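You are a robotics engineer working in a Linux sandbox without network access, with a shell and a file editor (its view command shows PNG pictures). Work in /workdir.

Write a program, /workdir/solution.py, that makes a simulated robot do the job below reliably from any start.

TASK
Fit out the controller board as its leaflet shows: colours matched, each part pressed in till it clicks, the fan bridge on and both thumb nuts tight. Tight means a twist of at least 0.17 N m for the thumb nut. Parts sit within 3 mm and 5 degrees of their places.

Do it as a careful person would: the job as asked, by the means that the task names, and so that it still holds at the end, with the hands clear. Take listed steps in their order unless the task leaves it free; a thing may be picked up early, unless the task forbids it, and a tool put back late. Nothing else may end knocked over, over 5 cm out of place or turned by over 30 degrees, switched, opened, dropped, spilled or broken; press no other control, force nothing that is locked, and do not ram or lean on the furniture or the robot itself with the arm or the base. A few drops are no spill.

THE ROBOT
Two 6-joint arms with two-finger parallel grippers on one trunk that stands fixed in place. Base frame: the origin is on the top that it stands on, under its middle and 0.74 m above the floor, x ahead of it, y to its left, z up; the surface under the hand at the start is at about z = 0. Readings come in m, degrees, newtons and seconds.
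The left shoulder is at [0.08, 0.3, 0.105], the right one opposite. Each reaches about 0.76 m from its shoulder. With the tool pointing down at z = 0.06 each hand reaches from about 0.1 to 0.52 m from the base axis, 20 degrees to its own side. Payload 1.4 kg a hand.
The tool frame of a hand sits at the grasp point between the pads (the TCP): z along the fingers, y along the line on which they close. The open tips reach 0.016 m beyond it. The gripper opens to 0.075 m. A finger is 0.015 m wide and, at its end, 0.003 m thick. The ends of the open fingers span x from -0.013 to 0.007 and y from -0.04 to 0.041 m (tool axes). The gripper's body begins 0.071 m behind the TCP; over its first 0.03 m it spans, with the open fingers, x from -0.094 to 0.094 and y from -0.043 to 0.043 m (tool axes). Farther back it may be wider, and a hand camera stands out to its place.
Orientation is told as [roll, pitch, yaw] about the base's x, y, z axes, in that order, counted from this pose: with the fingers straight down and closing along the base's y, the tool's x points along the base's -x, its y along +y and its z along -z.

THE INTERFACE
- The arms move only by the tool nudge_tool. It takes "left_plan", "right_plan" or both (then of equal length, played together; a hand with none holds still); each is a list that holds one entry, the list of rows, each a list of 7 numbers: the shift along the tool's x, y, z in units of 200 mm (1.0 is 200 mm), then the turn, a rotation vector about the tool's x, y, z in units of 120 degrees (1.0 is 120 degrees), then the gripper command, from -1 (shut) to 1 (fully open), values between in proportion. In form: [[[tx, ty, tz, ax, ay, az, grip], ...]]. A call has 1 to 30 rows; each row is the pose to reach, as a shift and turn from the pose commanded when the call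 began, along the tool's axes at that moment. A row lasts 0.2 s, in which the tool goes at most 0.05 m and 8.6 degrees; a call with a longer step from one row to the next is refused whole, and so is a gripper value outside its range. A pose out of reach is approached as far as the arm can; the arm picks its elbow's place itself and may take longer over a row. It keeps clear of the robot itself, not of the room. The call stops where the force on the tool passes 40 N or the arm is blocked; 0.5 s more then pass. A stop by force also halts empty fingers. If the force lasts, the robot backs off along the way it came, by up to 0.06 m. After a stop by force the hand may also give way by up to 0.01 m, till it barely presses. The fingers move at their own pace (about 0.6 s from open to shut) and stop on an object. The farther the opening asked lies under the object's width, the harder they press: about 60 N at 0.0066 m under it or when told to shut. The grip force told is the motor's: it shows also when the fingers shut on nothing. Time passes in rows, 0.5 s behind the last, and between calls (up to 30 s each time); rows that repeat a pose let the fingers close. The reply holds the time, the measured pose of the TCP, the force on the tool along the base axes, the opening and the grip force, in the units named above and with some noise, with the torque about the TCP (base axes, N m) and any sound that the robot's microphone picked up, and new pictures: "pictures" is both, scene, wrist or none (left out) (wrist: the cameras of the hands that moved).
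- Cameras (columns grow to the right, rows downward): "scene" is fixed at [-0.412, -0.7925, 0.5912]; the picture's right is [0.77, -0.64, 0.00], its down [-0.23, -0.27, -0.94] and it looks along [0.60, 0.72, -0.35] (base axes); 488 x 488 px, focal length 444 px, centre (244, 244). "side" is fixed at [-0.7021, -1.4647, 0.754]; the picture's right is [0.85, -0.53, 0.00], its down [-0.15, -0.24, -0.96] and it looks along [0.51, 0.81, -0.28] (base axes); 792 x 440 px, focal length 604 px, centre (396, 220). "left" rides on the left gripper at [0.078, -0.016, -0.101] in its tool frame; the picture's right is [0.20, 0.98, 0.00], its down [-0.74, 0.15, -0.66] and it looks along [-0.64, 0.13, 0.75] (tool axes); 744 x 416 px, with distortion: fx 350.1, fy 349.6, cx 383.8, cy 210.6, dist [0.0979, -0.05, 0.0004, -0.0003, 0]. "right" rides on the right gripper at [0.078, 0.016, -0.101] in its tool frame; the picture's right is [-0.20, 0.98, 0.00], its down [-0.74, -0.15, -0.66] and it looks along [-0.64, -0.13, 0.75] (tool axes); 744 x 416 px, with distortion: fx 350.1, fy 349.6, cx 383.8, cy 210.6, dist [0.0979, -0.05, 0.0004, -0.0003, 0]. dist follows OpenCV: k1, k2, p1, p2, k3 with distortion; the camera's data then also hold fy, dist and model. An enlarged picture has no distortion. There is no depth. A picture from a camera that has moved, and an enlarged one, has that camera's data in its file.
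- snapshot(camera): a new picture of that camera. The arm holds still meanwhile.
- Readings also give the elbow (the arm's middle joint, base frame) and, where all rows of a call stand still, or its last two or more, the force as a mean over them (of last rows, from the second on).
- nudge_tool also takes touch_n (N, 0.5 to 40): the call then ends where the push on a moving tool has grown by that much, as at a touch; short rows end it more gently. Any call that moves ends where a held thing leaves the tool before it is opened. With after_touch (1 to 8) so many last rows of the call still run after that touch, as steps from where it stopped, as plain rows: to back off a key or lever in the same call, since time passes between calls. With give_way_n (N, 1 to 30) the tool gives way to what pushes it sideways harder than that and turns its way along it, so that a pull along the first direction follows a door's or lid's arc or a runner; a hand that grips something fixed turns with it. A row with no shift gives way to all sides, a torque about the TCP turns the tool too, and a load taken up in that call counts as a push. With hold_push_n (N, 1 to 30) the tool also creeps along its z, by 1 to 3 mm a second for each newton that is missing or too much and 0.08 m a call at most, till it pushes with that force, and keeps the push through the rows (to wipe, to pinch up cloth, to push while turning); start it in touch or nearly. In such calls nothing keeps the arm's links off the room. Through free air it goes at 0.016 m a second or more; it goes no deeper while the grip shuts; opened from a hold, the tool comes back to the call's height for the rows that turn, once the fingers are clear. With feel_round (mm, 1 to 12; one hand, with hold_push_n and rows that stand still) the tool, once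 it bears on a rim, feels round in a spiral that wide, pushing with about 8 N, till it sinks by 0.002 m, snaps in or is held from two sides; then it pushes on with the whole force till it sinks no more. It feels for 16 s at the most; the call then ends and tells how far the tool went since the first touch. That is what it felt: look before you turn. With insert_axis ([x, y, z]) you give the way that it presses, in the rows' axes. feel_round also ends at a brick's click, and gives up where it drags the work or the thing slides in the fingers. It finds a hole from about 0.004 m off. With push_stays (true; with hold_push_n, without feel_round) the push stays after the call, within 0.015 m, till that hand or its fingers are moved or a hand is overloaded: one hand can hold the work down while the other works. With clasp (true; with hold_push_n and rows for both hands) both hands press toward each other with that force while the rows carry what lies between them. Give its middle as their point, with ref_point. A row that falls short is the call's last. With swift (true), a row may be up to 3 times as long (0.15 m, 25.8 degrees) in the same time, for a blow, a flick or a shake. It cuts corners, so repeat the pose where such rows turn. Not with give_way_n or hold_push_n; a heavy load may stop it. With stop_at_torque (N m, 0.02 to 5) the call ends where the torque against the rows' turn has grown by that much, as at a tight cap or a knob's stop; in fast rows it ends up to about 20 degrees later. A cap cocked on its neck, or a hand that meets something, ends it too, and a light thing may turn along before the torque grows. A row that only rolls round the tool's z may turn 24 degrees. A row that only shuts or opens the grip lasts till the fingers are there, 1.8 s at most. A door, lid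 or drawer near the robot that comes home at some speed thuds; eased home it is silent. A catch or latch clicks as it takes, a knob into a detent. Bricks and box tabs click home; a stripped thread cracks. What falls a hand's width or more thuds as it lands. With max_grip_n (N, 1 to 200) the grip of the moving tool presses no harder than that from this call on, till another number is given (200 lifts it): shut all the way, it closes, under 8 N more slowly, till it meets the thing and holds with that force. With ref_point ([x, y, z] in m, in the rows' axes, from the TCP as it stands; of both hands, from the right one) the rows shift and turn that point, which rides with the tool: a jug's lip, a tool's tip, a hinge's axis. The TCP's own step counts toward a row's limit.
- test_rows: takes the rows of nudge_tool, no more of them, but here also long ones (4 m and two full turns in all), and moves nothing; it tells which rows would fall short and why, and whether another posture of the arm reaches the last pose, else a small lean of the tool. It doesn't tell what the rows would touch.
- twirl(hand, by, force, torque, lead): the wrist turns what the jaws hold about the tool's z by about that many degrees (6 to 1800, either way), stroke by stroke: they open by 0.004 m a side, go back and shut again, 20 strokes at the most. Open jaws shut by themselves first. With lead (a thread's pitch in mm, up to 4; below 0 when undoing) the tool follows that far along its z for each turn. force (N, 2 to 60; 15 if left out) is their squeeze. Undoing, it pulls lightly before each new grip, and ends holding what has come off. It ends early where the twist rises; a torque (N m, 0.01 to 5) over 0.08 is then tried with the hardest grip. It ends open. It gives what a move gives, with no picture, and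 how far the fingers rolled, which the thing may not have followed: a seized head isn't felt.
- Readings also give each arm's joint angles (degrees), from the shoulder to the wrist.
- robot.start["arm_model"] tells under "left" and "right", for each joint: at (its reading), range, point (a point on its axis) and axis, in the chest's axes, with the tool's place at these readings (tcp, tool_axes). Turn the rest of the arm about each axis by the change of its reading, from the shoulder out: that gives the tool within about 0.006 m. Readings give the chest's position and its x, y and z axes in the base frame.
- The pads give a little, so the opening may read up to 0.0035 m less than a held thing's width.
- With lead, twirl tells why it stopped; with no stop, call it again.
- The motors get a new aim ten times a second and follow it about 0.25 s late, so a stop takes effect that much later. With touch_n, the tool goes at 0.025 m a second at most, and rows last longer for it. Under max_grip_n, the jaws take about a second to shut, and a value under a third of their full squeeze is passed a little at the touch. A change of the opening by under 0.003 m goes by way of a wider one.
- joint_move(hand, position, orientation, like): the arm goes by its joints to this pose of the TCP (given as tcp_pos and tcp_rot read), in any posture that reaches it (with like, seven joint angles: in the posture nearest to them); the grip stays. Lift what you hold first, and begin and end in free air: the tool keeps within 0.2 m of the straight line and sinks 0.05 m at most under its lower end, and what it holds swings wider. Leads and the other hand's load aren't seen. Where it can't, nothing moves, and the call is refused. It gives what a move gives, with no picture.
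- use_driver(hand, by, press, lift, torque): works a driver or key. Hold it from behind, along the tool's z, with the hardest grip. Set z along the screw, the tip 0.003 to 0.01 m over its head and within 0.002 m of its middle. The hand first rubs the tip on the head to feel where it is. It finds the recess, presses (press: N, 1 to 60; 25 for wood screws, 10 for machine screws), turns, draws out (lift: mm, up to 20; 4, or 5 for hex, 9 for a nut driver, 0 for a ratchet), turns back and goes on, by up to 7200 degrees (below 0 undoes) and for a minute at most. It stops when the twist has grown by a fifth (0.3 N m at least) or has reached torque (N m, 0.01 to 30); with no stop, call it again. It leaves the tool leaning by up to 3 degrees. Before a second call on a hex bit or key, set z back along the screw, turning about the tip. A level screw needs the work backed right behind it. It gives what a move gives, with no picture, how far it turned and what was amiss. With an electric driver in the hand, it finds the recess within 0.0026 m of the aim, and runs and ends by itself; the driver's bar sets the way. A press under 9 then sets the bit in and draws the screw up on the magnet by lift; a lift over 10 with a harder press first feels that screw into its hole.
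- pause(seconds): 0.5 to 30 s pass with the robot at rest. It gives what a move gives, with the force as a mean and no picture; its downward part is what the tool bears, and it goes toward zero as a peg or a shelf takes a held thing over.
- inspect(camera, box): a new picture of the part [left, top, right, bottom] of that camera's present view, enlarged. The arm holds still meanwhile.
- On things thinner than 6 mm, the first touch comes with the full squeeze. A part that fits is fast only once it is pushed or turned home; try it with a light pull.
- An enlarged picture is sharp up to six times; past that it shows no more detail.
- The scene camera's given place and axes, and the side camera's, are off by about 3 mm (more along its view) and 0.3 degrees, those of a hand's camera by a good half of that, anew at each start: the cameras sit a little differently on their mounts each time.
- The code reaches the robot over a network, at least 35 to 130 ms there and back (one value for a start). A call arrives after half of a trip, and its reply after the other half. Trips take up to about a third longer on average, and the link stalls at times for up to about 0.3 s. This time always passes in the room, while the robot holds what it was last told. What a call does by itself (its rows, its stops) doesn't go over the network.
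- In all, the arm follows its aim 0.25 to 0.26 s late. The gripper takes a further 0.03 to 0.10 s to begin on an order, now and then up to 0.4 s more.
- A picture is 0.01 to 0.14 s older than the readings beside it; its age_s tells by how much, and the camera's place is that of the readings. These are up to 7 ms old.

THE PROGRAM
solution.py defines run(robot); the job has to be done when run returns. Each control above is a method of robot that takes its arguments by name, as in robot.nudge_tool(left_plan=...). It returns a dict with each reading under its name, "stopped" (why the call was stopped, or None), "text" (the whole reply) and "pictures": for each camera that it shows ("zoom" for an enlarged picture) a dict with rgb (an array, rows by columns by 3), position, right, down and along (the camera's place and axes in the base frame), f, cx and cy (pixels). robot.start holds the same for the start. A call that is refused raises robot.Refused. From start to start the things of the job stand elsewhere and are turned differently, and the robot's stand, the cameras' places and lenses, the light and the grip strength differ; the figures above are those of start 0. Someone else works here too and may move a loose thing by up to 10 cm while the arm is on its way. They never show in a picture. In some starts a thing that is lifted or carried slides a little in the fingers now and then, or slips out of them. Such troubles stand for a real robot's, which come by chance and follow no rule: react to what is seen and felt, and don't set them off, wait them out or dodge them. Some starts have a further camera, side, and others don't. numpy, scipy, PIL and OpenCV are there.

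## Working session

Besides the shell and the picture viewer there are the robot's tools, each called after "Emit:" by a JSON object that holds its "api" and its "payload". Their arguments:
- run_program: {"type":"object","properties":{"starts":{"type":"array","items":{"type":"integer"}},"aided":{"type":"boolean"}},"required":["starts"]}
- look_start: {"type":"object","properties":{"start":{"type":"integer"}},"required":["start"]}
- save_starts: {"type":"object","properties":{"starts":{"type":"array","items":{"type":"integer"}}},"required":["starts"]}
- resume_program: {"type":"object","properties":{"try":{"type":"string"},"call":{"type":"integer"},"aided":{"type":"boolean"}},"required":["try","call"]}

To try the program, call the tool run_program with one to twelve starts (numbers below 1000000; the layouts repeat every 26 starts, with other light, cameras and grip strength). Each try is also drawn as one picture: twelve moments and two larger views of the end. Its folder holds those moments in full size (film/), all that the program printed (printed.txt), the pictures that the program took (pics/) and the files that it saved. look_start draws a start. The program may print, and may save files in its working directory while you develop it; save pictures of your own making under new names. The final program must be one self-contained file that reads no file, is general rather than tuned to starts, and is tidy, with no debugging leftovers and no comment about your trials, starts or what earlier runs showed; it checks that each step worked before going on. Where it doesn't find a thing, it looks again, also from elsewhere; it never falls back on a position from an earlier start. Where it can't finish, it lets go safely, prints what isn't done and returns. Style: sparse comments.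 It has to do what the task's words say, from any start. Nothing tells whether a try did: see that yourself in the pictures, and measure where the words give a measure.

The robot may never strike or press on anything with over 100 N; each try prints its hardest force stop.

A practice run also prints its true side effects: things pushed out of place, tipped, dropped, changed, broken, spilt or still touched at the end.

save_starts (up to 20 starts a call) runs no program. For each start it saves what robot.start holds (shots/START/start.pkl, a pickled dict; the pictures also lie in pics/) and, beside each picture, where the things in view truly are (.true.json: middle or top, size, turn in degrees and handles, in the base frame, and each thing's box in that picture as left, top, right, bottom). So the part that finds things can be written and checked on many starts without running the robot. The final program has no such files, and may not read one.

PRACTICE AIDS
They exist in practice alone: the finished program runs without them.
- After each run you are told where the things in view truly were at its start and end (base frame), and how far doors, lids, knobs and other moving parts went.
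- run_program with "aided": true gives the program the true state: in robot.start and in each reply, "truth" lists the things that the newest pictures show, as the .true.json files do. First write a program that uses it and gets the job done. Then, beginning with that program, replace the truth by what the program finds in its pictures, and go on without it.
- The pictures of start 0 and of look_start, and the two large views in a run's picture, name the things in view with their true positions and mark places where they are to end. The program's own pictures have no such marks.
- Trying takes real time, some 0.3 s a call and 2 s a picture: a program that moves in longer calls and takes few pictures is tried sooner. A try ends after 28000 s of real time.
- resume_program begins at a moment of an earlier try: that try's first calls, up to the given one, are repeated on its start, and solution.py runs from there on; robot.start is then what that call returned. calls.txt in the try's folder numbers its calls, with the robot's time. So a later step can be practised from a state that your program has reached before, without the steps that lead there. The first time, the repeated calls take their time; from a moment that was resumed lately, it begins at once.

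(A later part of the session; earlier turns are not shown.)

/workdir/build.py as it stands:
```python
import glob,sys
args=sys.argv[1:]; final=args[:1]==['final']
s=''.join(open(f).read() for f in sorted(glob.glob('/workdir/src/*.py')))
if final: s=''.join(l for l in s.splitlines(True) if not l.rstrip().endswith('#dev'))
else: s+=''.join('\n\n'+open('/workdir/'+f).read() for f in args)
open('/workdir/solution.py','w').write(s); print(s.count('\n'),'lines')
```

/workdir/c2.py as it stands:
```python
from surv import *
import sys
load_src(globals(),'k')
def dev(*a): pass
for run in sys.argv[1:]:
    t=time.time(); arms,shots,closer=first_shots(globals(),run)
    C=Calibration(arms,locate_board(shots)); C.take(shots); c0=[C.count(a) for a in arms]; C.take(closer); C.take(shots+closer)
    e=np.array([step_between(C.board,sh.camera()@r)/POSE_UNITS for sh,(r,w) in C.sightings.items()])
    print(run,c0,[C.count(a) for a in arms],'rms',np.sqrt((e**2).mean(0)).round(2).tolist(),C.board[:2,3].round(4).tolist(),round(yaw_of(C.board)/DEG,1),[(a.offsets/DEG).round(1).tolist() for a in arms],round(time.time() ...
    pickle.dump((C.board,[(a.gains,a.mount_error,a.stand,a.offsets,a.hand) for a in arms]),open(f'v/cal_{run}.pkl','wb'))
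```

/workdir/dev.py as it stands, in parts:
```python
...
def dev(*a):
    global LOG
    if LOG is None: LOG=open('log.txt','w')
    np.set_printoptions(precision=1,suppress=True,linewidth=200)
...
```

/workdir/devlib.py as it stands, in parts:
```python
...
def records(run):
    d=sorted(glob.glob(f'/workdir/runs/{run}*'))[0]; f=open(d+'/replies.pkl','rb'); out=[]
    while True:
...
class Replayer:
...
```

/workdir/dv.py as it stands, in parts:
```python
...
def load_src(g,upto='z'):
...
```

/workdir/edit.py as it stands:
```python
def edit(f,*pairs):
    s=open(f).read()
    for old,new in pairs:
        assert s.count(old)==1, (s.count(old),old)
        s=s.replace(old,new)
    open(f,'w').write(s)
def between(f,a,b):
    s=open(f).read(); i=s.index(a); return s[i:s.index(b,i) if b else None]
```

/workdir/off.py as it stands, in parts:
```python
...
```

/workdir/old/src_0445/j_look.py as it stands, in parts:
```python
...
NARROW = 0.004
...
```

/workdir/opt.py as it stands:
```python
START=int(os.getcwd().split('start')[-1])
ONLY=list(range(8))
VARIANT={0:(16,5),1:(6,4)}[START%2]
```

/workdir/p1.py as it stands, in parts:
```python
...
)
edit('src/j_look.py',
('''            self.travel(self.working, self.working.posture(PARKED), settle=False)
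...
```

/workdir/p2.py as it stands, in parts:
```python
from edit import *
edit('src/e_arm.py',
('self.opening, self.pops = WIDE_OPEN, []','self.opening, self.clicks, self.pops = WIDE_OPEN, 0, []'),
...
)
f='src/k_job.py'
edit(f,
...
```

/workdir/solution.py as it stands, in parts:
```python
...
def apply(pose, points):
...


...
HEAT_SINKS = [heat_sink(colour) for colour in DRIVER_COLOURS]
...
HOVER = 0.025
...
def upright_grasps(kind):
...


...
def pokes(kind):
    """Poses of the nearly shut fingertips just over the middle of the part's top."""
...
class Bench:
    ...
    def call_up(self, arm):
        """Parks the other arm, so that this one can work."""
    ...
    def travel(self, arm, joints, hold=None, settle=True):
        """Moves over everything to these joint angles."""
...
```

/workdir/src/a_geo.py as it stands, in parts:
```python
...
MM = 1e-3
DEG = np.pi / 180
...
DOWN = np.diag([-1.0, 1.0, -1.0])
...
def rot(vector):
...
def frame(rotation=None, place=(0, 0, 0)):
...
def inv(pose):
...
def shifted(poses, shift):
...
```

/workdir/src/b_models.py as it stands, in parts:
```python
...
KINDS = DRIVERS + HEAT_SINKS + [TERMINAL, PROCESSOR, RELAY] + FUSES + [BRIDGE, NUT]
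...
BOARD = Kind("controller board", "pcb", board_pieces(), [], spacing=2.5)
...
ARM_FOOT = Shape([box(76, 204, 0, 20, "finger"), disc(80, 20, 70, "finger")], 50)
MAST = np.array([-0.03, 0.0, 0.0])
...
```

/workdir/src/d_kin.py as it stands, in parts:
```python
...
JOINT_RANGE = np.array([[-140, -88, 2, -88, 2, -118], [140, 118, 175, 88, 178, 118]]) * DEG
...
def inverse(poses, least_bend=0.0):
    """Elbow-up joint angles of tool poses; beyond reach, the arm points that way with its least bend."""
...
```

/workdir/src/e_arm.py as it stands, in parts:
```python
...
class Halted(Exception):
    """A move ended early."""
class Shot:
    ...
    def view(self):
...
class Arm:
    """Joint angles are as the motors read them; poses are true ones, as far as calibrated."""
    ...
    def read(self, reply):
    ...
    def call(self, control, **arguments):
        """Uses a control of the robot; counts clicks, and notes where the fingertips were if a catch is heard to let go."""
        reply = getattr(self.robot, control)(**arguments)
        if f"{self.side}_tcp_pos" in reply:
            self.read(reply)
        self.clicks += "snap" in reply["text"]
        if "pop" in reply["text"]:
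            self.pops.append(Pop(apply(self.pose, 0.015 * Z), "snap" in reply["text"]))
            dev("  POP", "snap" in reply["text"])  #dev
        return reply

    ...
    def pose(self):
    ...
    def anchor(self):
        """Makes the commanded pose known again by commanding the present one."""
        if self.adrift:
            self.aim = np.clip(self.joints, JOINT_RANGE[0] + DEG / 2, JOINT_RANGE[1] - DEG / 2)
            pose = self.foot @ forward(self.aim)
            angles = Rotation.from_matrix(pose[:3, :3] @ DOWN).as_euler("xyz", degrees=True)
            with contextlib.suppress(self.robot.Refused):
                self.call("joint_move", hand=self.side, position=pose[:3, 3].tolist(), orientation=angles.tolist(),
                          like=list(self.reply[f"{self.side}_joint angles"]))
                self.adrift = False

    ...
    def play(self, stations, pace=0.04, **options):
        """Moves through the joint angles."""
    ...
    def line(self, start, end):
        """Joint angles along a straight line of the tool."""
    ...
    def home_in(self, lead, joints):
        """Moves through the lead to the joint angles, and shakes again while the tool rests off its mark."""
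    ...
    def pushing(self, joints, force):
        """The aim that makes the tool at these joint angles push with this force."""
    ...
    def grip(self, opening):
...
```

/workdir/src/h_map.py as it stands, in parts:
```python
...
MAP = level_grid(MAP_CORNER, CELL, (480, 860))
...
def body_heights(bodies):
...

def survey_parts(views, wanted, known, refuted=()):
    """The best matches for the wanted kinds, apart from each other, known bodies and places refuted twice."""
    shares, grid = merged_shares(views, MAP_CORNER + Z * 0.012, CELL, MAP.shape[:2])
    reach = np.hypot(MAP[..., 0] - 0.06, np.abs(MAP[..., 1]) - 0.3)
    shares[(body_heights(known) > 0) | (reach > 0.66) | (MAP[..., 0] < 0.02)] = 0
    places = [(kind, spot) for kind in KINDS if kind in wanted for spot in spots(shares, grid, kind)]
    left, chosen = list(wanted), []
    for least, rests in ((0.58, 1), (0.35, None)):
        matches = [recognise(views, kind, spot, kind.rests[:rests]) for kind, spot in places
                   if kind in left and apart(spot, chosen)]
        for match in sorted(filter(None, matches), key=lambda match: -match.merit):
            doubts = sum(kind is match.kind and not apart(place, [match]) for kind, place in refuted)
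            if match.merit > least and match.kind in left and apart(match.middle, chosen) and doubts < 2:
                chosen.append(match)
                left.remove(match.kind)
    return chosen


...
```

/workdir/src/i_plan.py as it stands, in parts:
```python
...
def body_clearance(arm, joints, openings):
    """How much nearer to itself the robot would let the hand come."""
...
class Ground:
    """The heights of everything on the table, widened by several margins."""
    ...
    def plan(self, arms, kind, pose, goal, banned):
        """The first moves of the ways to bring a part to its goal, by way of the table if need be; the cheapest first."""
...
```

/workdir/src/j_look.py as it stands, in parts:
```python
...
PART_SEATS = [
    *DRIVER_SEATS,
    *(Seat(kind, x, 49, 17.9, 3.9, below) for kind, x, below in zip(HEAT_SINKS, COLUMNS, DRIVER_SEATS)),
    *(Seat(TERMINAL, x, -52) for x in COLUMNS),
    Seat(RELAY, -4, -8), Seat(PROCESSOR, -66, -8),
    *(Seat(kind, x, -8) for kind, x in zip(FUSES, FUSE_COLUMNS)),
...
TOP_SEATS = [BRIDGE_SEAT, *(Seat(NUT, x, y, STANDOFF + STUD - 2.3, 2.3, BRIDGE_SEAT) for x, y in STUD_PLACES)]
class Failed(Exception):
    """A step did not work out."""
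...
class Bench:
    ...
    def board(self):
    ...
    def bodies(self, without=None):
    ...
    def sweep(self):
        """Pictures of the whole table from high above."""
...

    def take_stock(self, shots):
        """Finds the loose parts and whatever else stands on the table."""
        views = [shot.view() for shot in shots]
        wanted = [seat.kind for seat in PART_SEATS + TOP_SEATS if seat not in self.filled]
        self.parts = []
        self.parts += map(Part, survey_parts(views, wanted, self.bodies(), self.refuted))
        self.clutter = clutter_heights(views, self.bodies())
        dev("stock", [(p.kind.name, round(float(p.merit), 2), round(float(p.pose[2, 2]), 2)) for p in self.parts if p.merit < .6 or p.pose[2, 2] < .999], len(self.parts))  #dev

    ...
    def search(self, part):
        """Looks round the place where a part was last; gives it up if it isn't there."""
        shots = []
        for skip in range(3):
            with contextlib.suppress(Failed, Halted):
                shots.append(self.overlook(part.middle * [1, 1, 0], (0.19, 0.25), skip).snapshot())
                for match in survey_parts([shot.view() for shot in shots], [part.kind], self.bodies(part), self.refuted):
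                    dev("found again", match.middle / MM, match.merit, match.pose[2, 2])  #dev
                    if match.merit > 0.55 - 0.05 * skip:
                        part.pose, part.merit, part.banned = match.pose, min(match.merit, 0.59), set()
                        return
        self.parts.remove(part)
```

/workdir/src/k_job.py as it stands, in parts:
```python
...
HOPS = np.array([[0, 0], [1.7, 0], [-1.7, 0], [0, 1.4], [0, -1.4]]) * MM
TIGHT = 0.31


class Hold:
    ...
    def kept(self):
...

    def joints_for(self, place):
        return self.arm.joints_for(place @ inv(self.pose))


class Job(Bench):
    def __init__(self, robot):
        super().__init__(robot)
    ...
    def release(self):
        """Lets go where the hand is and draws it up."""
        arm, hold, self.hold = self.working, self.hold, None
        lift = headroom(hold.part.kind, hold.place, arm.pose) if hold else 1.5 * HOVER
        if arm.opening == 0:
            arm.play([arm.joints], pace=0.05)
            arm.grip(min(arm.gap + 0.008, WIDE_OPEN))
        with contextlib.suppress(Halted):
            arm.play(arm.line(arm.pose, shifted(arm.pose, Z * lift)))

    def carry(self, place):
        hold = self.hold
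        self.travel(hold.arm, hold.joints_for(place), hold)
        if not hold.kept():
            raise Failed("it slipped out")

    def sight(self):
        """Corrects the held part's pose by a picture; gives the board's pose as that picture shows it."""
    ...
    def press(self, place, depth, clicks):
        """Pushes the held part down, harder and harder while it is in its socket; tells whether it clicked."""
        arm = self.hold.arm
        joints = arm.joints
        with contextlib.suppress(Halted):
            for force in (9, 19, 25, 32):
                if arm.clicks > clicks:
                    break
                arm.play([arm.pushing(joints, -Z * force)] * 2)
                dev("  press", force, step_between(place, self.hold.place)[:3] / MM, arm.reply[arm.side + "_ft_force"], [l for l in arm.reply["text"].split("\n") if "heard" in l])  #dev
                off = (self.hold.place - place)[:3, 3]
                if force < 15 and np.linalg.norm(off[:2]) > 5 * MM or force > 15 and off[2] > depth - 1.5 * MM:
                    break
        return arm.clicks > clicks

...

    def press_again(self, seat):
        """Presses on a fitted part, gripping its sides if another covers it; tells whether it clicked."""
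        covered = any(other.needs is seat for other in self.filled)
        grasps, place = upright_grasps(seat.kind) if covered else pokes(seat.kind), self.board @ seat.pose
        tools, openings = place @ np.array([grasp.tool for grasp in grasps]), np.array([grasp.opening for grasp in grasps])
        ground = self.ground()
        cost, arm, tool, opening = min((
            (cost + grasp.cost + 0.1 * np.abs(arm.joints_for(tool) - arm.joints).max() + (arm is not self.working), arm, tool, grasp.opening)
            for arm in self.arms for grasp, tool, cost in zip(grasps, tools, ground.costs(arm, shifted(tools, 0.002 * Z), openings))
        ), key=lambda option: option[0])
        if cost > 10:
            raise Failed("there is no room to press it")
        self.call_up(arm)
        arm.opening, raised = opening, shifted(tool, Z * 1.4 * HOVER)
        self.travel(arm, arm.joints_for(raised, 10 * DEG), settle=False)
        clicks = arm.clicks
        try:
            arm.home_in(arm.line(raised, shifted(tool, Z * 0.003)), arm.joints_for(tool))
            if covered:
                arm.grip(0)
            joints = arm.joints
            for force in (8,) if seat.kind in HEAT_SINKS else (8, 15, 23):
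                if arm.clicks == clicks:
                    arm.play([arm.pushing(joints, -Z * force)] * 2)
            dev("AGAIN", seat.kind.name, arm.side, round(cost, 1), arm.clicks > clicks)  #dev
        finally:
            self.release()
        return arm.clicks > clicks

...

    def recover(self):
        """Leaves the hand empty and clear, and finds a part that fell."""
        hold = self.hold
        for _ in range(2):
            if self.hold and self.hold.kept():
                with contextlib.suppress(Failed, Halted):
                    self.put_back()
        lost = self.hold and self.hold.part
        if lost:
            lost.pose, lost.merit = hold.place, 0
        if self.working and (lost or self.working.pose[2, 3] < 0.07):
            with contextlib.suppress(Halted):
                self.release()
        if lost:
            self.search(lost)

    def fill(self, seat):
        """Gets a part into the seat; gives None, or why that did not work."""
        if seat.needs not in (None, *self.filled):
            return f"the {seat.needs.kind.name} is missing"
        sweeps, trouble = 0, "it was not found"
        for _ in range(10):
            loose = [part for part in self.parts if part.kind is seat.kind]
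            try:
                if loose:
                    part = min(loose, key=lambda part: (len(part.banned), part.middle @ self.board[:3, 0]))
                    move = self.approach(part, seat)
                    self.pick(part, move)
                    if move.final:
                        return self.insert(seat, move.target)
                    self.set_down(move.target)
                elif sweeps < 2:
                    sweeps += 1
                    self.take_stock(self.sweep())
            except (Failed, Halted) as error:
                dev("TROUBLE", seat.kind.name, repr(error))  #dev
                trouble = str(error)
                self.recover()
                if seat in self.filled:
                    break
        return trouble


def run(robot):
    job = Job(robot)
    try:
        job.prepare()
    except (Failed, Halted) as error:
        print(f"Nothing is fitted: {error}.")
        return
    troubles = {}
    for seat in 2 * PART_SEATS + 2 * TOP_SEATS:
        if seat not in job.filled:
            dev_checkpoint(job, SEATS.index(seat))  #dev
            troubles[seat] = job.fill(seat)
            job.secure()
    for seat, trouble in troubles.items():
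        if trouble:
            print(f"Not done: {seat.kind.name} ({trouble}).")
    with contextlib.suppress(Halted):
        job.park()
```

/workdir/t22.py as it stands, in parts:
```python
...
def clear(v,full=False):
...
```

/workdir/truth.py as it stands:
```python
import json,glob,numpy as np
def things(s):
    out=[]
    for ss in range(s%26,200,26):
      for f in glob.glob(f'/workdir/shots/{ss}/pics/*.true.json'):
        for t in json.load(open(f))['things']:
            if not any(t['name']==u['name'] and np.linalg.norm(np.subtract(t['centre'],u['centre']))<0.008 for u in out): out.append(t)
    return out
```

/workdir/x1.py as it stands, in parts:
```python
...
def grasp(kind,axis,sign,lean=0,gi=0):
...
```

View /workdir/v/a.png

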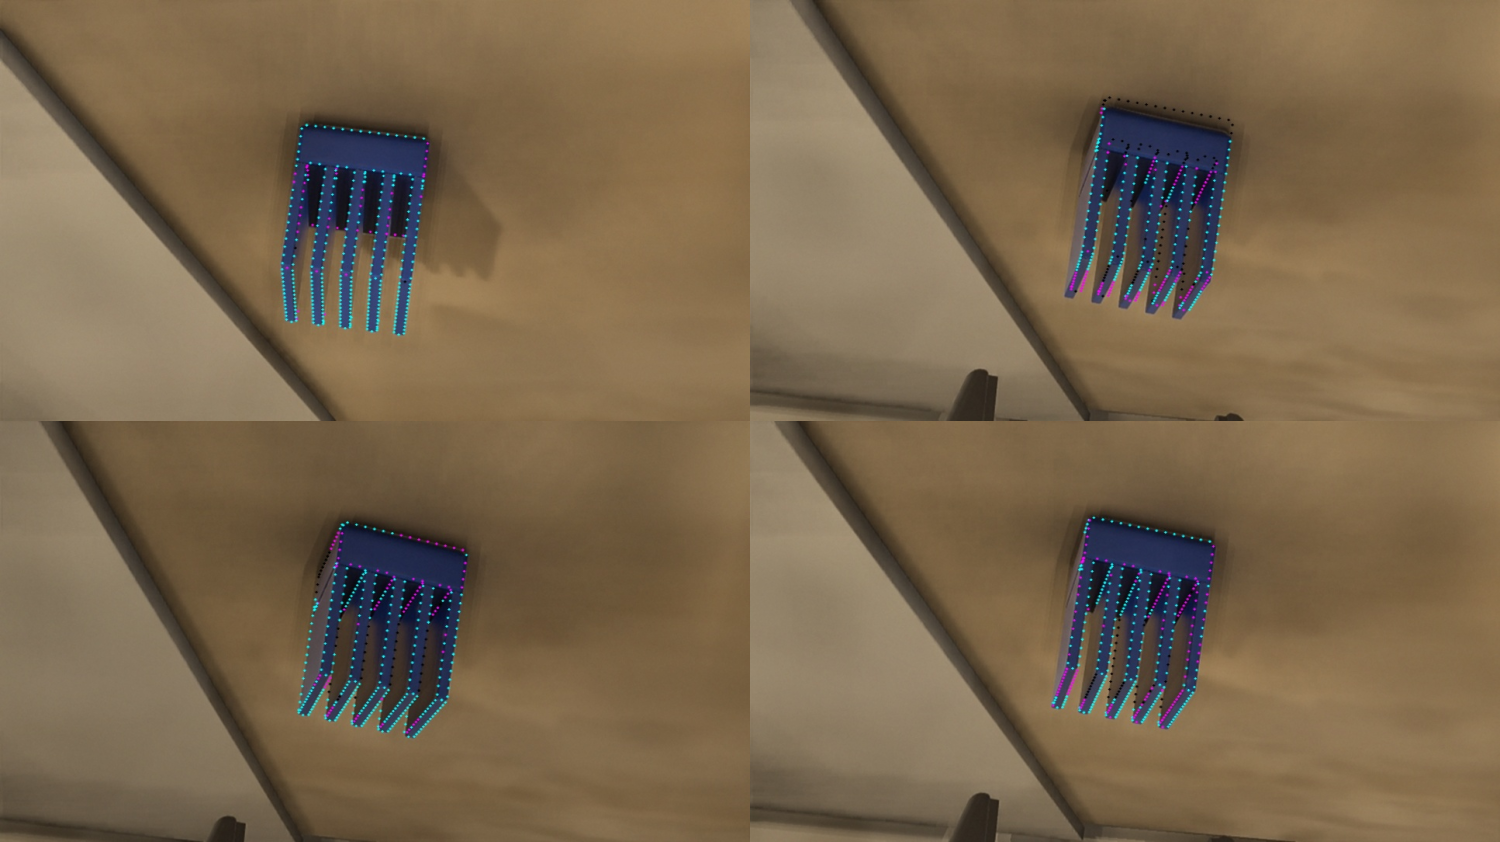

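```bash
cd /workdir; cat > q13.py <<'E'
from off import *
import sys
load_src(globals(),'e')
d,R=records(sys.argv[1]); a,b=map(int,sys.argv[2:4]); cmd={}
for n,name,kw,o in R:
    if name=='joint_move': cmd[kw['hand']]=frame(Rotation.from_euler('xyz',kw['orientation'],degrees=True).as_matrix()@DOWN,kw['position'])
    if name=='nudge_tool':
        s='left' if 'left_plan' in kw else 'right'; foot=frame(place=(.06,.3 if s=='left' else -.3,0))
        P=[cmd[s]@frame(rot(np.array(r[3:6])*120*DEG),np.array(r[:3])*.2) for r in kw[s+'_plan'][0]]; cmd[s]=P[-1]
        if a<=n<=b:
            print(n,s,o[s+'_tcp_pos'],o['stopped'])
            for p in P: print('   ',p[:3,3]*1e3,(inverse(inv(foot)@p)/DEG).round(1))
E
python q13.py 031_start47 348 348; python q13.py 031_start47 346 346 | tail -2
```

```text
348 right [0.276, 0.1844, 0.0597] stopped in row 11 (right hand): the force on the tool passed its limit at 43 N (the readings are from after the stop); the commanded pose is now the measured one
    [260.95 160.67  62.15] [ 67.1  59.   29.7  78.6  86.7 -20.5]
    [258.1  165.81  48.16] [ 68.3  67.8  15.6  85.6  88.9 -19.8]
    [265.61 157.08  64.3 ] [ 66.6  66.1  15.2  87.5  86.9 -21.8]
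    [259.52 164.29  51.12] [ 68.   67.8  15.   86.2  88.5 -20.2]
    [264.43 158.57  61.68] [ 66.9  66.6  14.7  87.5  87.3 -21.4]
    [260.5  163.21  53.18] [ 67.8  67.7  14.6  86.7  88.3 -20.4]
    [263.63 159.55  59.93] [ 67.1  67.   14.3  87.5  87.5 -21.2]
    [261.47 162.11  55.24] [ 67.6  67.7  14.2  87.1  88.  -20.7]
    [263.83 159.92  54.56] [ 67.2  67.9  13.9  87.5  87.8 -21.1]
    [260.24 161.59  54.41] [ 67.7  67.9  13.9  87.5  87.8 -21.5]
    [263.07 160.53  54.85] [ 67.3  67.9  13.9  87.5  87.8 -21.8]
    [262.45 160.37  53.28] [ 67.3  68.   13.9  87.5  87.8 -21.1]
    [260.36 161.03  53.9 ] [ 67.5  68.   13.9  87.5  87.8 -20. ]
    [263.86 159.48  53.27] [ 67.1  68.   13.9  87.5  87.8 -20.2]
    [260.7  160.86  52.45] [ 67.5  68.1  13.9  87.5  87.8 -20.5]
    [261.91 160.75  53.35] [ 67.4  68.   13.9  87.5  87.8 -21.5]
    [263.38 160.09  51.96] [ 67.3  68.2  13.9  87.5  87.8 -22. ]
    [259.99 161.29  52.09] [ 67.6  68.2  13.9  87.5  87.8 -21. ]
    [263.37 159.66  52.06] [ 67.2  68.2  13.9  87.5  87.8 -20.5]
    [261.57 160.1   50.68] [ 67.3  68.4  13.9  87.5  87.8 -19.9]
    [260.69 160.62  51.01] [ 67.5  68.3  13.9  87.5  87.8 -20.2]
    [263.04 159.65  48.89] [ 67.3  68.6  13.9  87.5  87.8 -21.3]
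    [261.12 160.23  47.33] [ 67.5  68.8  13.9  87.5  87.8 -21.1]
    [261.57 159.76  45.84] [ 67.4  68.9  13.9  87.5  87.8 -20.9]
    [258.   145.56  69.33] [ 66.1  48.8  47.2  69.9  84.8 -21. ]
    [258.93 145.01  70.89] [ 65.9  48.4  47.5  69.7  84.6 -21.2]
```

```bash
cd /workdir; cat > q14.py <<'E'
import glob,re,collections,numpy as np
N=lambda s:[float(x) for x in re.findall(r'-?\d+\.?\d*',s)]
rows=[]
for f in sorted(glob.glob('runs/02[6-9]*/log.txt')+glob.glob('runs/03[156]*/log.txt')+glob.glob('runs/03[7-9]*/log.txt')+glob.glob('runs/04*/log.txt')):
    if '031_start47' in f or '031_start48' in f: continue
    cur=None
    for l in open(f):
        t=l.split('] ',1)[-1]
        if t.startswith('plan'): kind=re.sub('(red|blue|yellow|purple) ','',t[5:]).split(' left')[0].split(' right')[0]
        if t.startswith('entered'): v=N(t); cur=dict(f=f[5:-8],kind=kind,z=[v[2]],F=[v[8]],snap=0 if 'True' in t else None); rows.append(cur)
        if t.startswith('  press'):
            v=N(t); cur['z'].append(v[3]); cur['F'].append(v[6])
            if 'snap' in t: cur['snap']=v[0]
for k in ('driver module','heat sink','terminal block','relay','processor module','fuse'):
    R=[r for r in rows if r['kind']==k]; print(k,collections.Counter(r['snap'] for r in R))
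    for s in (9,19,25,32):
        Q=[r for r in R if r['snap']==s]
        if Q: print('  snap',s,len(Q),'z before: min',np.min([r['z'][:-1] for r in Q],0),'max',np.max([r['z'][:-1] for r in Q],0))
    print('  none:',[r['z'] for r in R if r['snap'] is None][:14])
E
python q14.py | cut -c1-700
```

```text
driver module Counter({9.0: 104, 0: 3, None: 2})
  snap 9 104 z before: min [0.3] max [5.7]
  none: [[7.3, 6.4, 4.2, 2.7, -5.6], [7.4, 6.1, 4.3, 3.1, -3.6]]
heat sink Counter({9.0: 70, None: 68, 0: 27, 19.0: 2, 25.0: 1})
  snap 9 70 z before: min [-0.4] max [3.5]
  snap 19 2 z before: min [-0.9 -3.2] max [ 1.2 -2.6]
  snap 25 1 z before: min [ 0.3 -1.8 -3.9] max [ 0.3 -1.8 -3.9]
  none: [[4.9, 3.7, 2.2, 1.5, -5.1], [4.7, 3.6, 2.2, 0.1, -5.2], [5.1, 3.7, 2.1, 0.9, -5.6], [4.7, 3.4, 1.9, -0.1, -5.9], [0.0, -4.0, -7.8], [2.0, -3.6, -5.7, -6.4, -11.3], [-0.6, -5.3, -6.3, -6.9, -11.3], [0.3, -5.1, -6.4, -7.4, -11.7], [-2.2, -5.6, -6.7, -7.6, -12.1], [-0.4, -4.7, -6.5, -7.4, -11.5], [0.3, -0.9, -6.5, -7.1, -10.4], [1.2, -2.8, -3.9, -4.5, -9.1], [0.7, -0.6, -1.9, -3.1, -7.1], [0.9, -0.1, -1.2, -2.6, -6.5]]
terminal block Counter({9.0: 82, 19.0: 1})
  snap 9 82 z before: min [-0.3] max [5.2]
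  snap 19 1 z before: min [5.2 1.2] max [5.2 1.2]
  none: []
relay Counter({19.0: 12, 25.0: 8})
  snap 19 12 z before: min [4.1 2.4] max [5.6 4.3]
  snap 25 8 z before: min [ 4.5  3.5 -0.1] max [6.1 4.9 2.3]
  none: []
processor module Counter({9.0: 19, None: 2, 19.0: 1, 25.0: 1})
  snap 9 19 z before: min [1.] max [3.8]
  snap 19 1 z before: min [ 4.6 -0.6] max [ 4.6 -0.6]
  snap 25 1 z before: min [3.3 2.7 1. ] max [3.3 2.7 1. ]
  none: [[7.4, 6.9, 5.7], [7.4, 6.9, 4.3, 2.1, -1.3]]
fuse Counter({19.0: 60})
  snap 19 60 z before: min [2.4 0.4] max [6.6 5.2]
  none: []
```

```bash
cd /workdir; python - <<'E'
from edit import *
edit('src/k_job.py',
("""    def joints_for(self, place):
        return self.arm.joints_for(place @ inv(self.pose))
""","""    def joints_for(self, place):
        joints = self.arm.joints_for(place @ inv(self.pose))
        if joints[2] < 23 * DEG or (joints < JOINT_RANGE[0]).any() or (joints > JOINT_RANGE[1]).any():
            raise Failed("its place is out of reach")
        return joints
"""),
("""                if force < 15 and np.linalg.norm(off[:2]) > 5 * MM or force > 15 and off[2] > depth - 1.5 * MM:
""","""                if force < 15 and np.linalg.norm(off[:2]) > 5 * MM or off[2] > depth - (force - 3) * ARM_FLEX:
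"""),
("TIGHT = 0.31\n","ARM_FLEX = 0.19 * MM\nTIGHT = 0.31\n"),
("""        hold = self.hold
        for _ in range(2):
            if self.hold and self.hold.kept():
""","""        hold = self.hold
        if hold and not hold.kept() and hold.arm.gap > NARROW:
            hold.width, hold.pose = hold.arm.gap, shifted(hold.pose, 0.008 * Z)
        for _ in range(2):
            if self.hold and self.hold.kept():
"""),
('"""Leaves the hand empty and clear, and finds a part that fell."""','"""Leaves the hand empty and clear; sets down a part that hangs by its top, and finds one that fell."""'),
)
edit('src/h_map.py',
("""def survey_parts(views, wanted, known, refuted=()):
""","""def survey_parts(views, wanted, board, known, refuted=()):
"""),
("""    shares[(body_heights(known) > 0) | (reach > 0.66) | (MAP[..., 0] < 0.02)] = 0
""","""    afar = (reach > 0.66) | (np.linalg.norm(MAP - board[:3, 3], axis=2) > 0.55) | (MAP[..., 0] < -0.09)
    shares[afar | (np.linalg.norm(MAP - MAST, axis=2) < 0.06) | (body_heights(known) > 0)] = 0
"""))
edit('src/j_look.py',
("""    def take_stock(self, shots):
        \"\"\"Finds the loose parts and whatever else stands on the table.\"\"\"
        views = [shot.view() for shot in shots]
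        wanted = [seat.kind for seat in PART_SEATS + TOP_SEATS if seat not in self.filled]
        self.parts = []
        self.parts += map(Part, survey_parts(views, wanted, self.bodies(), self.refuted))
""","""    def take_stock(self, shots, trusted=0.0):
        \"\"\"Finds the loose parts, but for those known with this merit, and whatever else stands on the table.\"\"\"
        views = [shot.view() for shot in shots]
        wanted = [seat.kind for seat in PART_SEATS + TOP_SEATS if seat not in self.filled]
        self.parts = [part for part in self.parts if part.merit > trusted]
        for part in self.parts:
            wanted.remove(part.kind)
        self.parts += map(Part, survey_parts(views, wanted, self.board, self.bodies(), self.refuted))
"""),
("""                for match in survey_parts([shot.view() for shot in shots], [part.kind], self.bodies(part), self.refuted):
""","""                views = [shot.view() for shot in shots]
                for match in survey_parts(views, [part.kind], self.board, self.bodies(part), self.refuted):
"""))
edit('src/k_job.py',("self.take_stock(self.sweep())","self.take_stock(self.sweep(), 0.45 * sweeps)"))
E
python c5.py 035_start51 035_start48 > v/o1.txt & python c5.py 031_start47 035_start42 > v/o2.txt; wait; cat v/o1.txt v/o2.txt
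```

```text
035_start51 20 88 s [('terminal block', [430, -363], 0.8, 1.0, 38), ('thumb nut', [344, -280], 0.74, 1.0, -1), ('terminal block', [-2, -127], 0.6, 1.0, 21), ('fan bridge', [357, -70], 0.6, 1.0, 22), ('terminal block', [339, -218], 0.56, 1.0, 27), ('thumb nut', [52, -140], 0.54, 1.0, -1), ('yellow driver module', [413, 194], 0.52, 1.0, 16)]
035_start48 20 61 s [('terminal block', [162, 362], 0.91, 1.0, 345), ('thumb nut', [484, 72], 0.83, 1.0, -1), ('thumb nut', [468, 132], 0.65, 1.0, -1)]
031_start47 20 64 s [('thumb nut', [386, 368], 0.81, 1.0, -1), ('thumb nut', [391, -82], 0.68, 1.0, -1), ('red fuse', [543, -51], 0.62, 1.0, 11), ('terminal block', [497, 108], 0.6, 1.0, 11), ('yellow driver module', [567, 467], 0.58, 1.0, -1), ('terminal block', [456, -20], 0.58, -1.0, 10)]
035_start42 20 69 s [('thumb nut', [408, 135], 0.74, 1.0, -1), ('thumb nut', [424, -22], 0.68, 1.0, -1), ('terminal block', [77, 19], 0.58, 1.0, 5)]
```

```bash
cd /workdir; cat > c7.py <<'E'
from off import *
import sys
load_src(globals(),'j'); dev=print
K={k.name:k for k in KINDS}
for run in sys.argv[1:]:
    R=Replayer(run); arms=[Arm(R,h) for h in('left','right')]
    B,A=pickle.load(open(f'v/cal_{run}.pkl','rb'))
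    for a,x in zip(arms,A): a.gains,a.mount_error,a.stand,a.offsets,a.hand=x
    U,clutter=pickle.load(open(f'v/stock_{run}.pkl','rb')); clutter=np.float32(clutter); U=[[K[n],P] for n,P,m in U]; done=[]
    for S in PART_SEATS+TOP_SEATS:
        k=S.kind; c=[u for u in U if u[0] is k and not any(u is d for d in done)]
        if not c: continue
        u=min(c,key=lambda u:u[1][:3,3]@B[:3,0]); G=Ground(clutter,[(BOARD.shape,B)]+[(ARM_FOOT,a.foot) for a in arms]+[(v[0].shape,v[1]) for v in U if v is not u])
        for i in range(4):
            t=time.time(); M=G.plan(arms,k,u[1],B@S.pose,set())
            if not M: print(run,k.name,'NONE'); break
            m=M[0]; T=m.source@m.grasp.tool; q=m.arm.joints_for(T[None]); c=body_clearance(m.arm,q,m.grasp.opening)[0]
            if m.cost>2 or i: print(run,'  '*i,k.name,u[1][:2,3].round(2).tolist(),round(u[1][2,2],2),'cost',round(m.cost,1),m.final,m.arm.side,tuple(m.grasp.key),'clear',round(c*1e3),'J3',round(q[0,2]/DEG),round(m.arm.joints_for(m.target@m.grasp.tool)[2]/DEG),round(time.time()-t),'s')
            if m.final: break
            u[1]=m.target@inv(m.grasp.landing)@m.grasp.rest
        done.append(u); u[1]=B@S.pose
E
python c7.py 035_start51 035_start48 > v/o1.txt & python c7.py 031_start47 035_start42 > v/o2.txt; wait; cat v/o1.txt v/o2.txt
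```

```text
035_start48  purple heat sink [0.59, 0.52] 1.0 cost 6.1 False left (0, 1, 1, 5, -20, 3) clear 218 J3 53 91 1 s
035_start48    purple heat sink [0.32, 0.5] 1.0 cost 0.1 True left (0, 0, 1, 0, 0, 0) clear 197 J3 108 96 0 s
035_start48  terminal block [0.51, 0.03] 1.0 cost 3.6 False left (0, 0, 1, -20, 0, 0) clear 195 J3 53 139 1 s
035_start48    terminal block [0.2, 0.13] 1.0 cost 0.1 True left (0, 1, 1, 0, 0, 0) clear 98 J3 127 131 0 s
035_start48  relay [0.54, -0.02] 1.0 cost 4.9 False right (0, 1, 1, -30, 0, 0) clear 230 J3 55 92 1 s
035_start48    relay [0.38, -0.03] 1.0 cost 0.1 True left (0, 0, -1, 10, 0, 0) clear 205 J3 76 104 0 s
031_start47  yellow driver module [0.57, 0.47] 1.0 cost 3.0 True left (0, 0, -1, -30, 0, 0) clear 211 J3 52 127 0 s
031_start47  blue heat sink [0.62, 0.43] 1.0 cost 4.5 True left (0, 0, 1, -40, 0, 0) clear 222 J3 47 138 2 s
031_start47  terminal block [0.08, 0.02] 1.0 cost 3.2 True left (0, 1, 1, 30, 0, 0) clear 4 J3 93 107 0 s
031_start47  terminal block [0.46, -0.02] -1.0 cost 15.9 False left (0, 1, -1, 160, 0, 0) clear 216 J3 59 93 4 s
031_start47    terminal block [0.38, 0.02] -1.0 cost 10.4 False right (0, 1, -1, -145, 0, 0) clear 214 J3 80 119 4 s
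031_start47      terminal block [0.37, 0.01] 0.0 cost 4.1 False left (0, 1, -1, -65, 0, 0) clear 209 J3 84 121 2 s
031_start47        terminal block [0.37, 0.03] 1.0 cost 0.1 True left (0, 0, -1, 0, 0, 0) clear 174 J3 72 113 0 s
031_start47  red fuse [0.54, -0.05] 1.0 cost 4.7 True right (0, 0, 1, -30, 0, 0) clear 235 J3 65 44 2 s
035_start42  blue heat sink [0.5, 0.64] 1.0 cost 2.5 True left (0, 1, 1, -30, 0, 0) clear 218 J3 51 107 0 s
035_start42  terminal block [0.15, 0.22] 1.0 cost 3.3 True left (0, 1, -1, 30, 0, 0) clear 3 J3 130 117 0 s
035_start42  terminal block [0.08, 0.02] 1.0 cost 3.5 True right (0, 1, -1, -40, 0, 0) clear 10 J3 109 67 0 s
```

```bash
cd /workdir; printf 'def run(robot):\n    print(robot.start["text"])\n' > solution.py; sed -n 384,391p runs/030_start47/calls.txt
```

```text
384 885.7 s nudge_tool
385 886.8 s nudge_tool
386 888.2 s nudge_tool
387 891.9 s nudge_tool
388 892.0 s inspect
389 896.0 s nudge_tool
390 897.1 s joint_move
391 901.3 s nudge_tool
```

Emit:
{"api": "resume_program", "payload": {"try": "030_start47", "call": 389}}

```text
start 47: the program ran to its end; ended at 896 s after 0 calls; force stops 1, the hardest at 145 N; side effects: ctl terminal4 is still touched; picture: runs/037_start47/film.png
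truly, at the start (base frame, m): fan bridge middle [0.448, 0.2, 0.007], turned -90.0 degrees; red driver module middle [0.242, 0.356, 0.011], turned 93.0 degrees; red heat sink middle [0.493, 0.296, 0.009], turned -41.0 degrees; blue driver module middle [0.198, 0.099, 0.011], turned -97.0 degrees; yellow driver module middle [0.564, 0.475, 0.011], turned -122.0 degrees; yellow heat sink middle [0.511, 0.487, 0.009], turned -27.0 degrees; purple driver module middle [0.311, 0.359, 0.011], turned -72.0 degrees; purple heat sink middle [0.517, 0.26, 0.009], turned -91.0 degrees; terminal block middle [0.505, 0.115, 0.011], turned -22.0 degrees; terminal block middle [0.158, 0.278, 0.011], turned 80.0 degrees; terminal block middle [0.463, -0.013, 0.011], turned 167.0 degrees; processor module middle [0.437, 0.41, 0.01], turned 72.0 degrees; relay middle [0.507, 0.199, 0.016], turned -84.0 degrees; red fuse middle [0.548, -0.042, 0.015], turned -57.0 degrees; blue fuse middle [0.477, 0.026, 0.015], turned -113.0 degrees; yellow fuse middle [0.317, 0.02, 0.015], turned 68.0 degrees
truly, at the end (base frame, m): fan bridge middle [0.448, 0.2, 0.007], turned -90.0 degrees; red driver module middle [0.367, 0.269, 0.023], turned -90.0 degrees; red heat sink middle [0.372, 0.269, 0.039], turned -90.0 degrees; blue driver module middle [0.367, 0.223, 0.023], turned -90.0 degrees; yellow driver module middle [0.367, 0.177, 0.023], turned -90.0 degrees; yellow heat sink middle [0.372, 0.177, 0.039], turned -90.0 degrees; purple driver module middle [0.367, 0.131, 0.023], turned -90.0 degrees; purple heat sink middle [0.372, 0.131, 0.039], turned -90.0 degrees; terminal block middle [0.271, 0.223, 0.023], turned -90.0 degrees; terminal block middle [0.271, 0.269, 0.023], turned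 -90.0 degrees; terminal block middle [0.271, 0.177, 0.023], turned -89.0 degrees; terminal block middle [0.287, 0.16, 0.025], turned -93.0 degrees; processor module middle [0.437, 0.41, 0.01], turned 72.0 degrees; relay middle [0.507, 0.199, 0.016], turned -84.0 degrees; red fuse middle [0.548, -0.042, 0.015], turned -57.0 degrees; blue fuse middle [0.477, 0.026, 0.015], turned -113.0 degrees
t: 896.0
left_tcp_pos: [0.2354, 0.4453, 0.2206]
left_tcp_rot: [0.0, -15.3, 39.9]
left_ft_force: [0.3, 0.7, 1.4]
left_wrist_torque: [0.01, 0.0, 0.0]
left_finger_gap: 0.0039
left_grip_force: 0.0
left_joint angles: [-39.6, -9.9, 0.0, 90.6, 84.0, 90.0, 0.3]
left_elbow: [0.0377, 0.2852, 0.3626]
right_tcp_pos: [0.2684, 0.1599, 0.0289]
right_tcp_rot: [-2.9, -8.7, 83.8]
right_ft_force: [-5.3, -12.2, 2.2]
right_wrist_torque: [10.2, -4.58, 0.76]
right_finger_gap: 0.0131
right_grip_force: 52.0
right_joint angles: [67.1, 70.9, 0.0, 14.0, 85.9, 90.3, -16.5]
right_elbow: [0.1635, -0.0522, 0.19]
right joints allow a turn about the tool's z of: [10.0, -100.0]
chest position: [0.0, 0.0, 0.1052]
chest axes: [[1.0, 0.0001, 0.0001], [-0.0001, 1.0, 0.0], [-0.0001, 0.0, 1.0]]
stops so far: 1, the hardest at 145 N
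stopped in row 12 (right hand): the force on the tool passed its limit at 145 N (the readings are from after the stop); the commanded pose is now the measured one
```

```bash
cd /workdir; python - <<'E'
from edit import *
edit('src/e_arm.py',
("""        \"\"\"Uses a control of the robot; counts clicks, and notes where the fingertips were if a catch is heard to let go.\"\"\"
        reply = getattr(self.robot, control)(**arguments)
""","""        \"\"\"Uses a control of the robot; counts clicks, and notes where a catch is heard to let go.\"\"\"
        try:
            reply = getattr(self.robot, control)(**arguments)
        except self.robot.Refused as refusal:
            raise Halted(str(refusal)) from refusal
"""),
("""            with contextlib.suppress(self.robot.Refused):
                self.call("joint_move\"""","""            with contextlib.suppress(Halted):
                self.call("joint_move\""""),
("""        with contextlib.suppress(self.robot.Refused):
            verdict""","""        with contextlib.suppress(Halted):
            verdict"""))
s=open('src/k_job.py').read()
a=s.index("    def press_again(self, seat):"); b=s.index("    def recover(self):")
s=s[:a]+'''    def reach_over(self, grasps, place):
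        """Brings a hand over the best of these grasps on a fitted part; gives the arm and the tool's pose."""
        tools, openings = place @ np.array([grasp.tool for grasp in grasps]), np.array([grasp.opening for grasp in grasps])
        ground, options = self.ground(), []
        for arm in self.arms:
            efforts = 0.1 * np.abs(arm.joints_for(tools) - arm.joints).max(1) + (arm is not self.working)
            costs = ground.costs(arm, shifted(tools, 0.002 * Z), openings) + efforts
            options += [(cost + grasp.cost, arm, grasp) for cost, grasp in zip(costs, grasps)]
        cost, arm, grasp = min(options, key=lambda option: option[0])
        if cost > 10:
            raise Failed("there is no room to press it")
        self.call_up(arm)
        arm.opening, tool = grasp.opening, place @ grasp.tool
        self.travel(arm, arm.joints_for(shifted(tool, Z * 1.4 * HOVER), 10 * DEG), settle=False)
        return arm, tool

    def press_again(self, seat):
        """Presses on a fitted part, gripping its sides if another covers it; tells whether it clicked."""
        covered = any(other.needs is seat for other in self.filled)
        arm, tool = self.reach_over(upright_grasps(seat.kind) if covered else pokes(seat.kind), self.board @ seat.pose)
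        clicks = arm.clicks
        try:
            arm.home_in(arm.line(shifted(tool, Z * 1.4 * HOVER), shifted(tool, Z * 0.003)), arm.joints_for(tool))
            if covered:
                arm.grip(0)
            joints = arm.joints
            for force in (8,) if seat.kind in HEAT_SINKS else (8, 15, 23):
                if arm.clicks == clicks:
                    arm.play([arm.pushing(joints, -Z * force)] * 2)
            dev("AGAIN", seat.kind.name, arm.side, arm.clicks > clicks)  #dev
        finally:
            self.release()
        return arm.clicks > clicks

    def secure(self):
        """Presses home again what may have come loose where a catch let go; tells whether all then stayed quiet."""
        for _ in range(6):
            pops = {tuple((pop.spot[:2] / 0.03).round()): pop for arm in self.arms for pop in arm.pops}
            for arm in self.arms:
                arm.pops.clear()
            for spot, explained in pops.values():
                distances = {seat: np.linalg.norm((apply(self.board, seat.pose[:3, 3]) - spot)[:2])
                             for seat in PART_SEATS if seat in self.filled}
                for seat in sorted(distances, key=lambda seat: distances[seat] > 0.016):
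                    if distances[seat] < (0.016 if explained else 0.055):
                        with contextlib.suppress(Failed, Halted):
                            explained |= self.press_again(seat)
        return not any(arm.pops for arm in self.arms)

'''+s[b:]
s=s.replace("""            job.secure()
    for seat, trouble""","""            if not job.secure():
                troubles[seat] = "it or a neighbour keeps springing out of its catch"
    for seat, trouble""")
open('src/k_job.py','w').write(s)
E
echo "ONLY=None" > opt.py; python build.py dev.py opt.py; python -c "import ast;ast.parse(open('solution.py').read())"
```

```text
2128 lines
```

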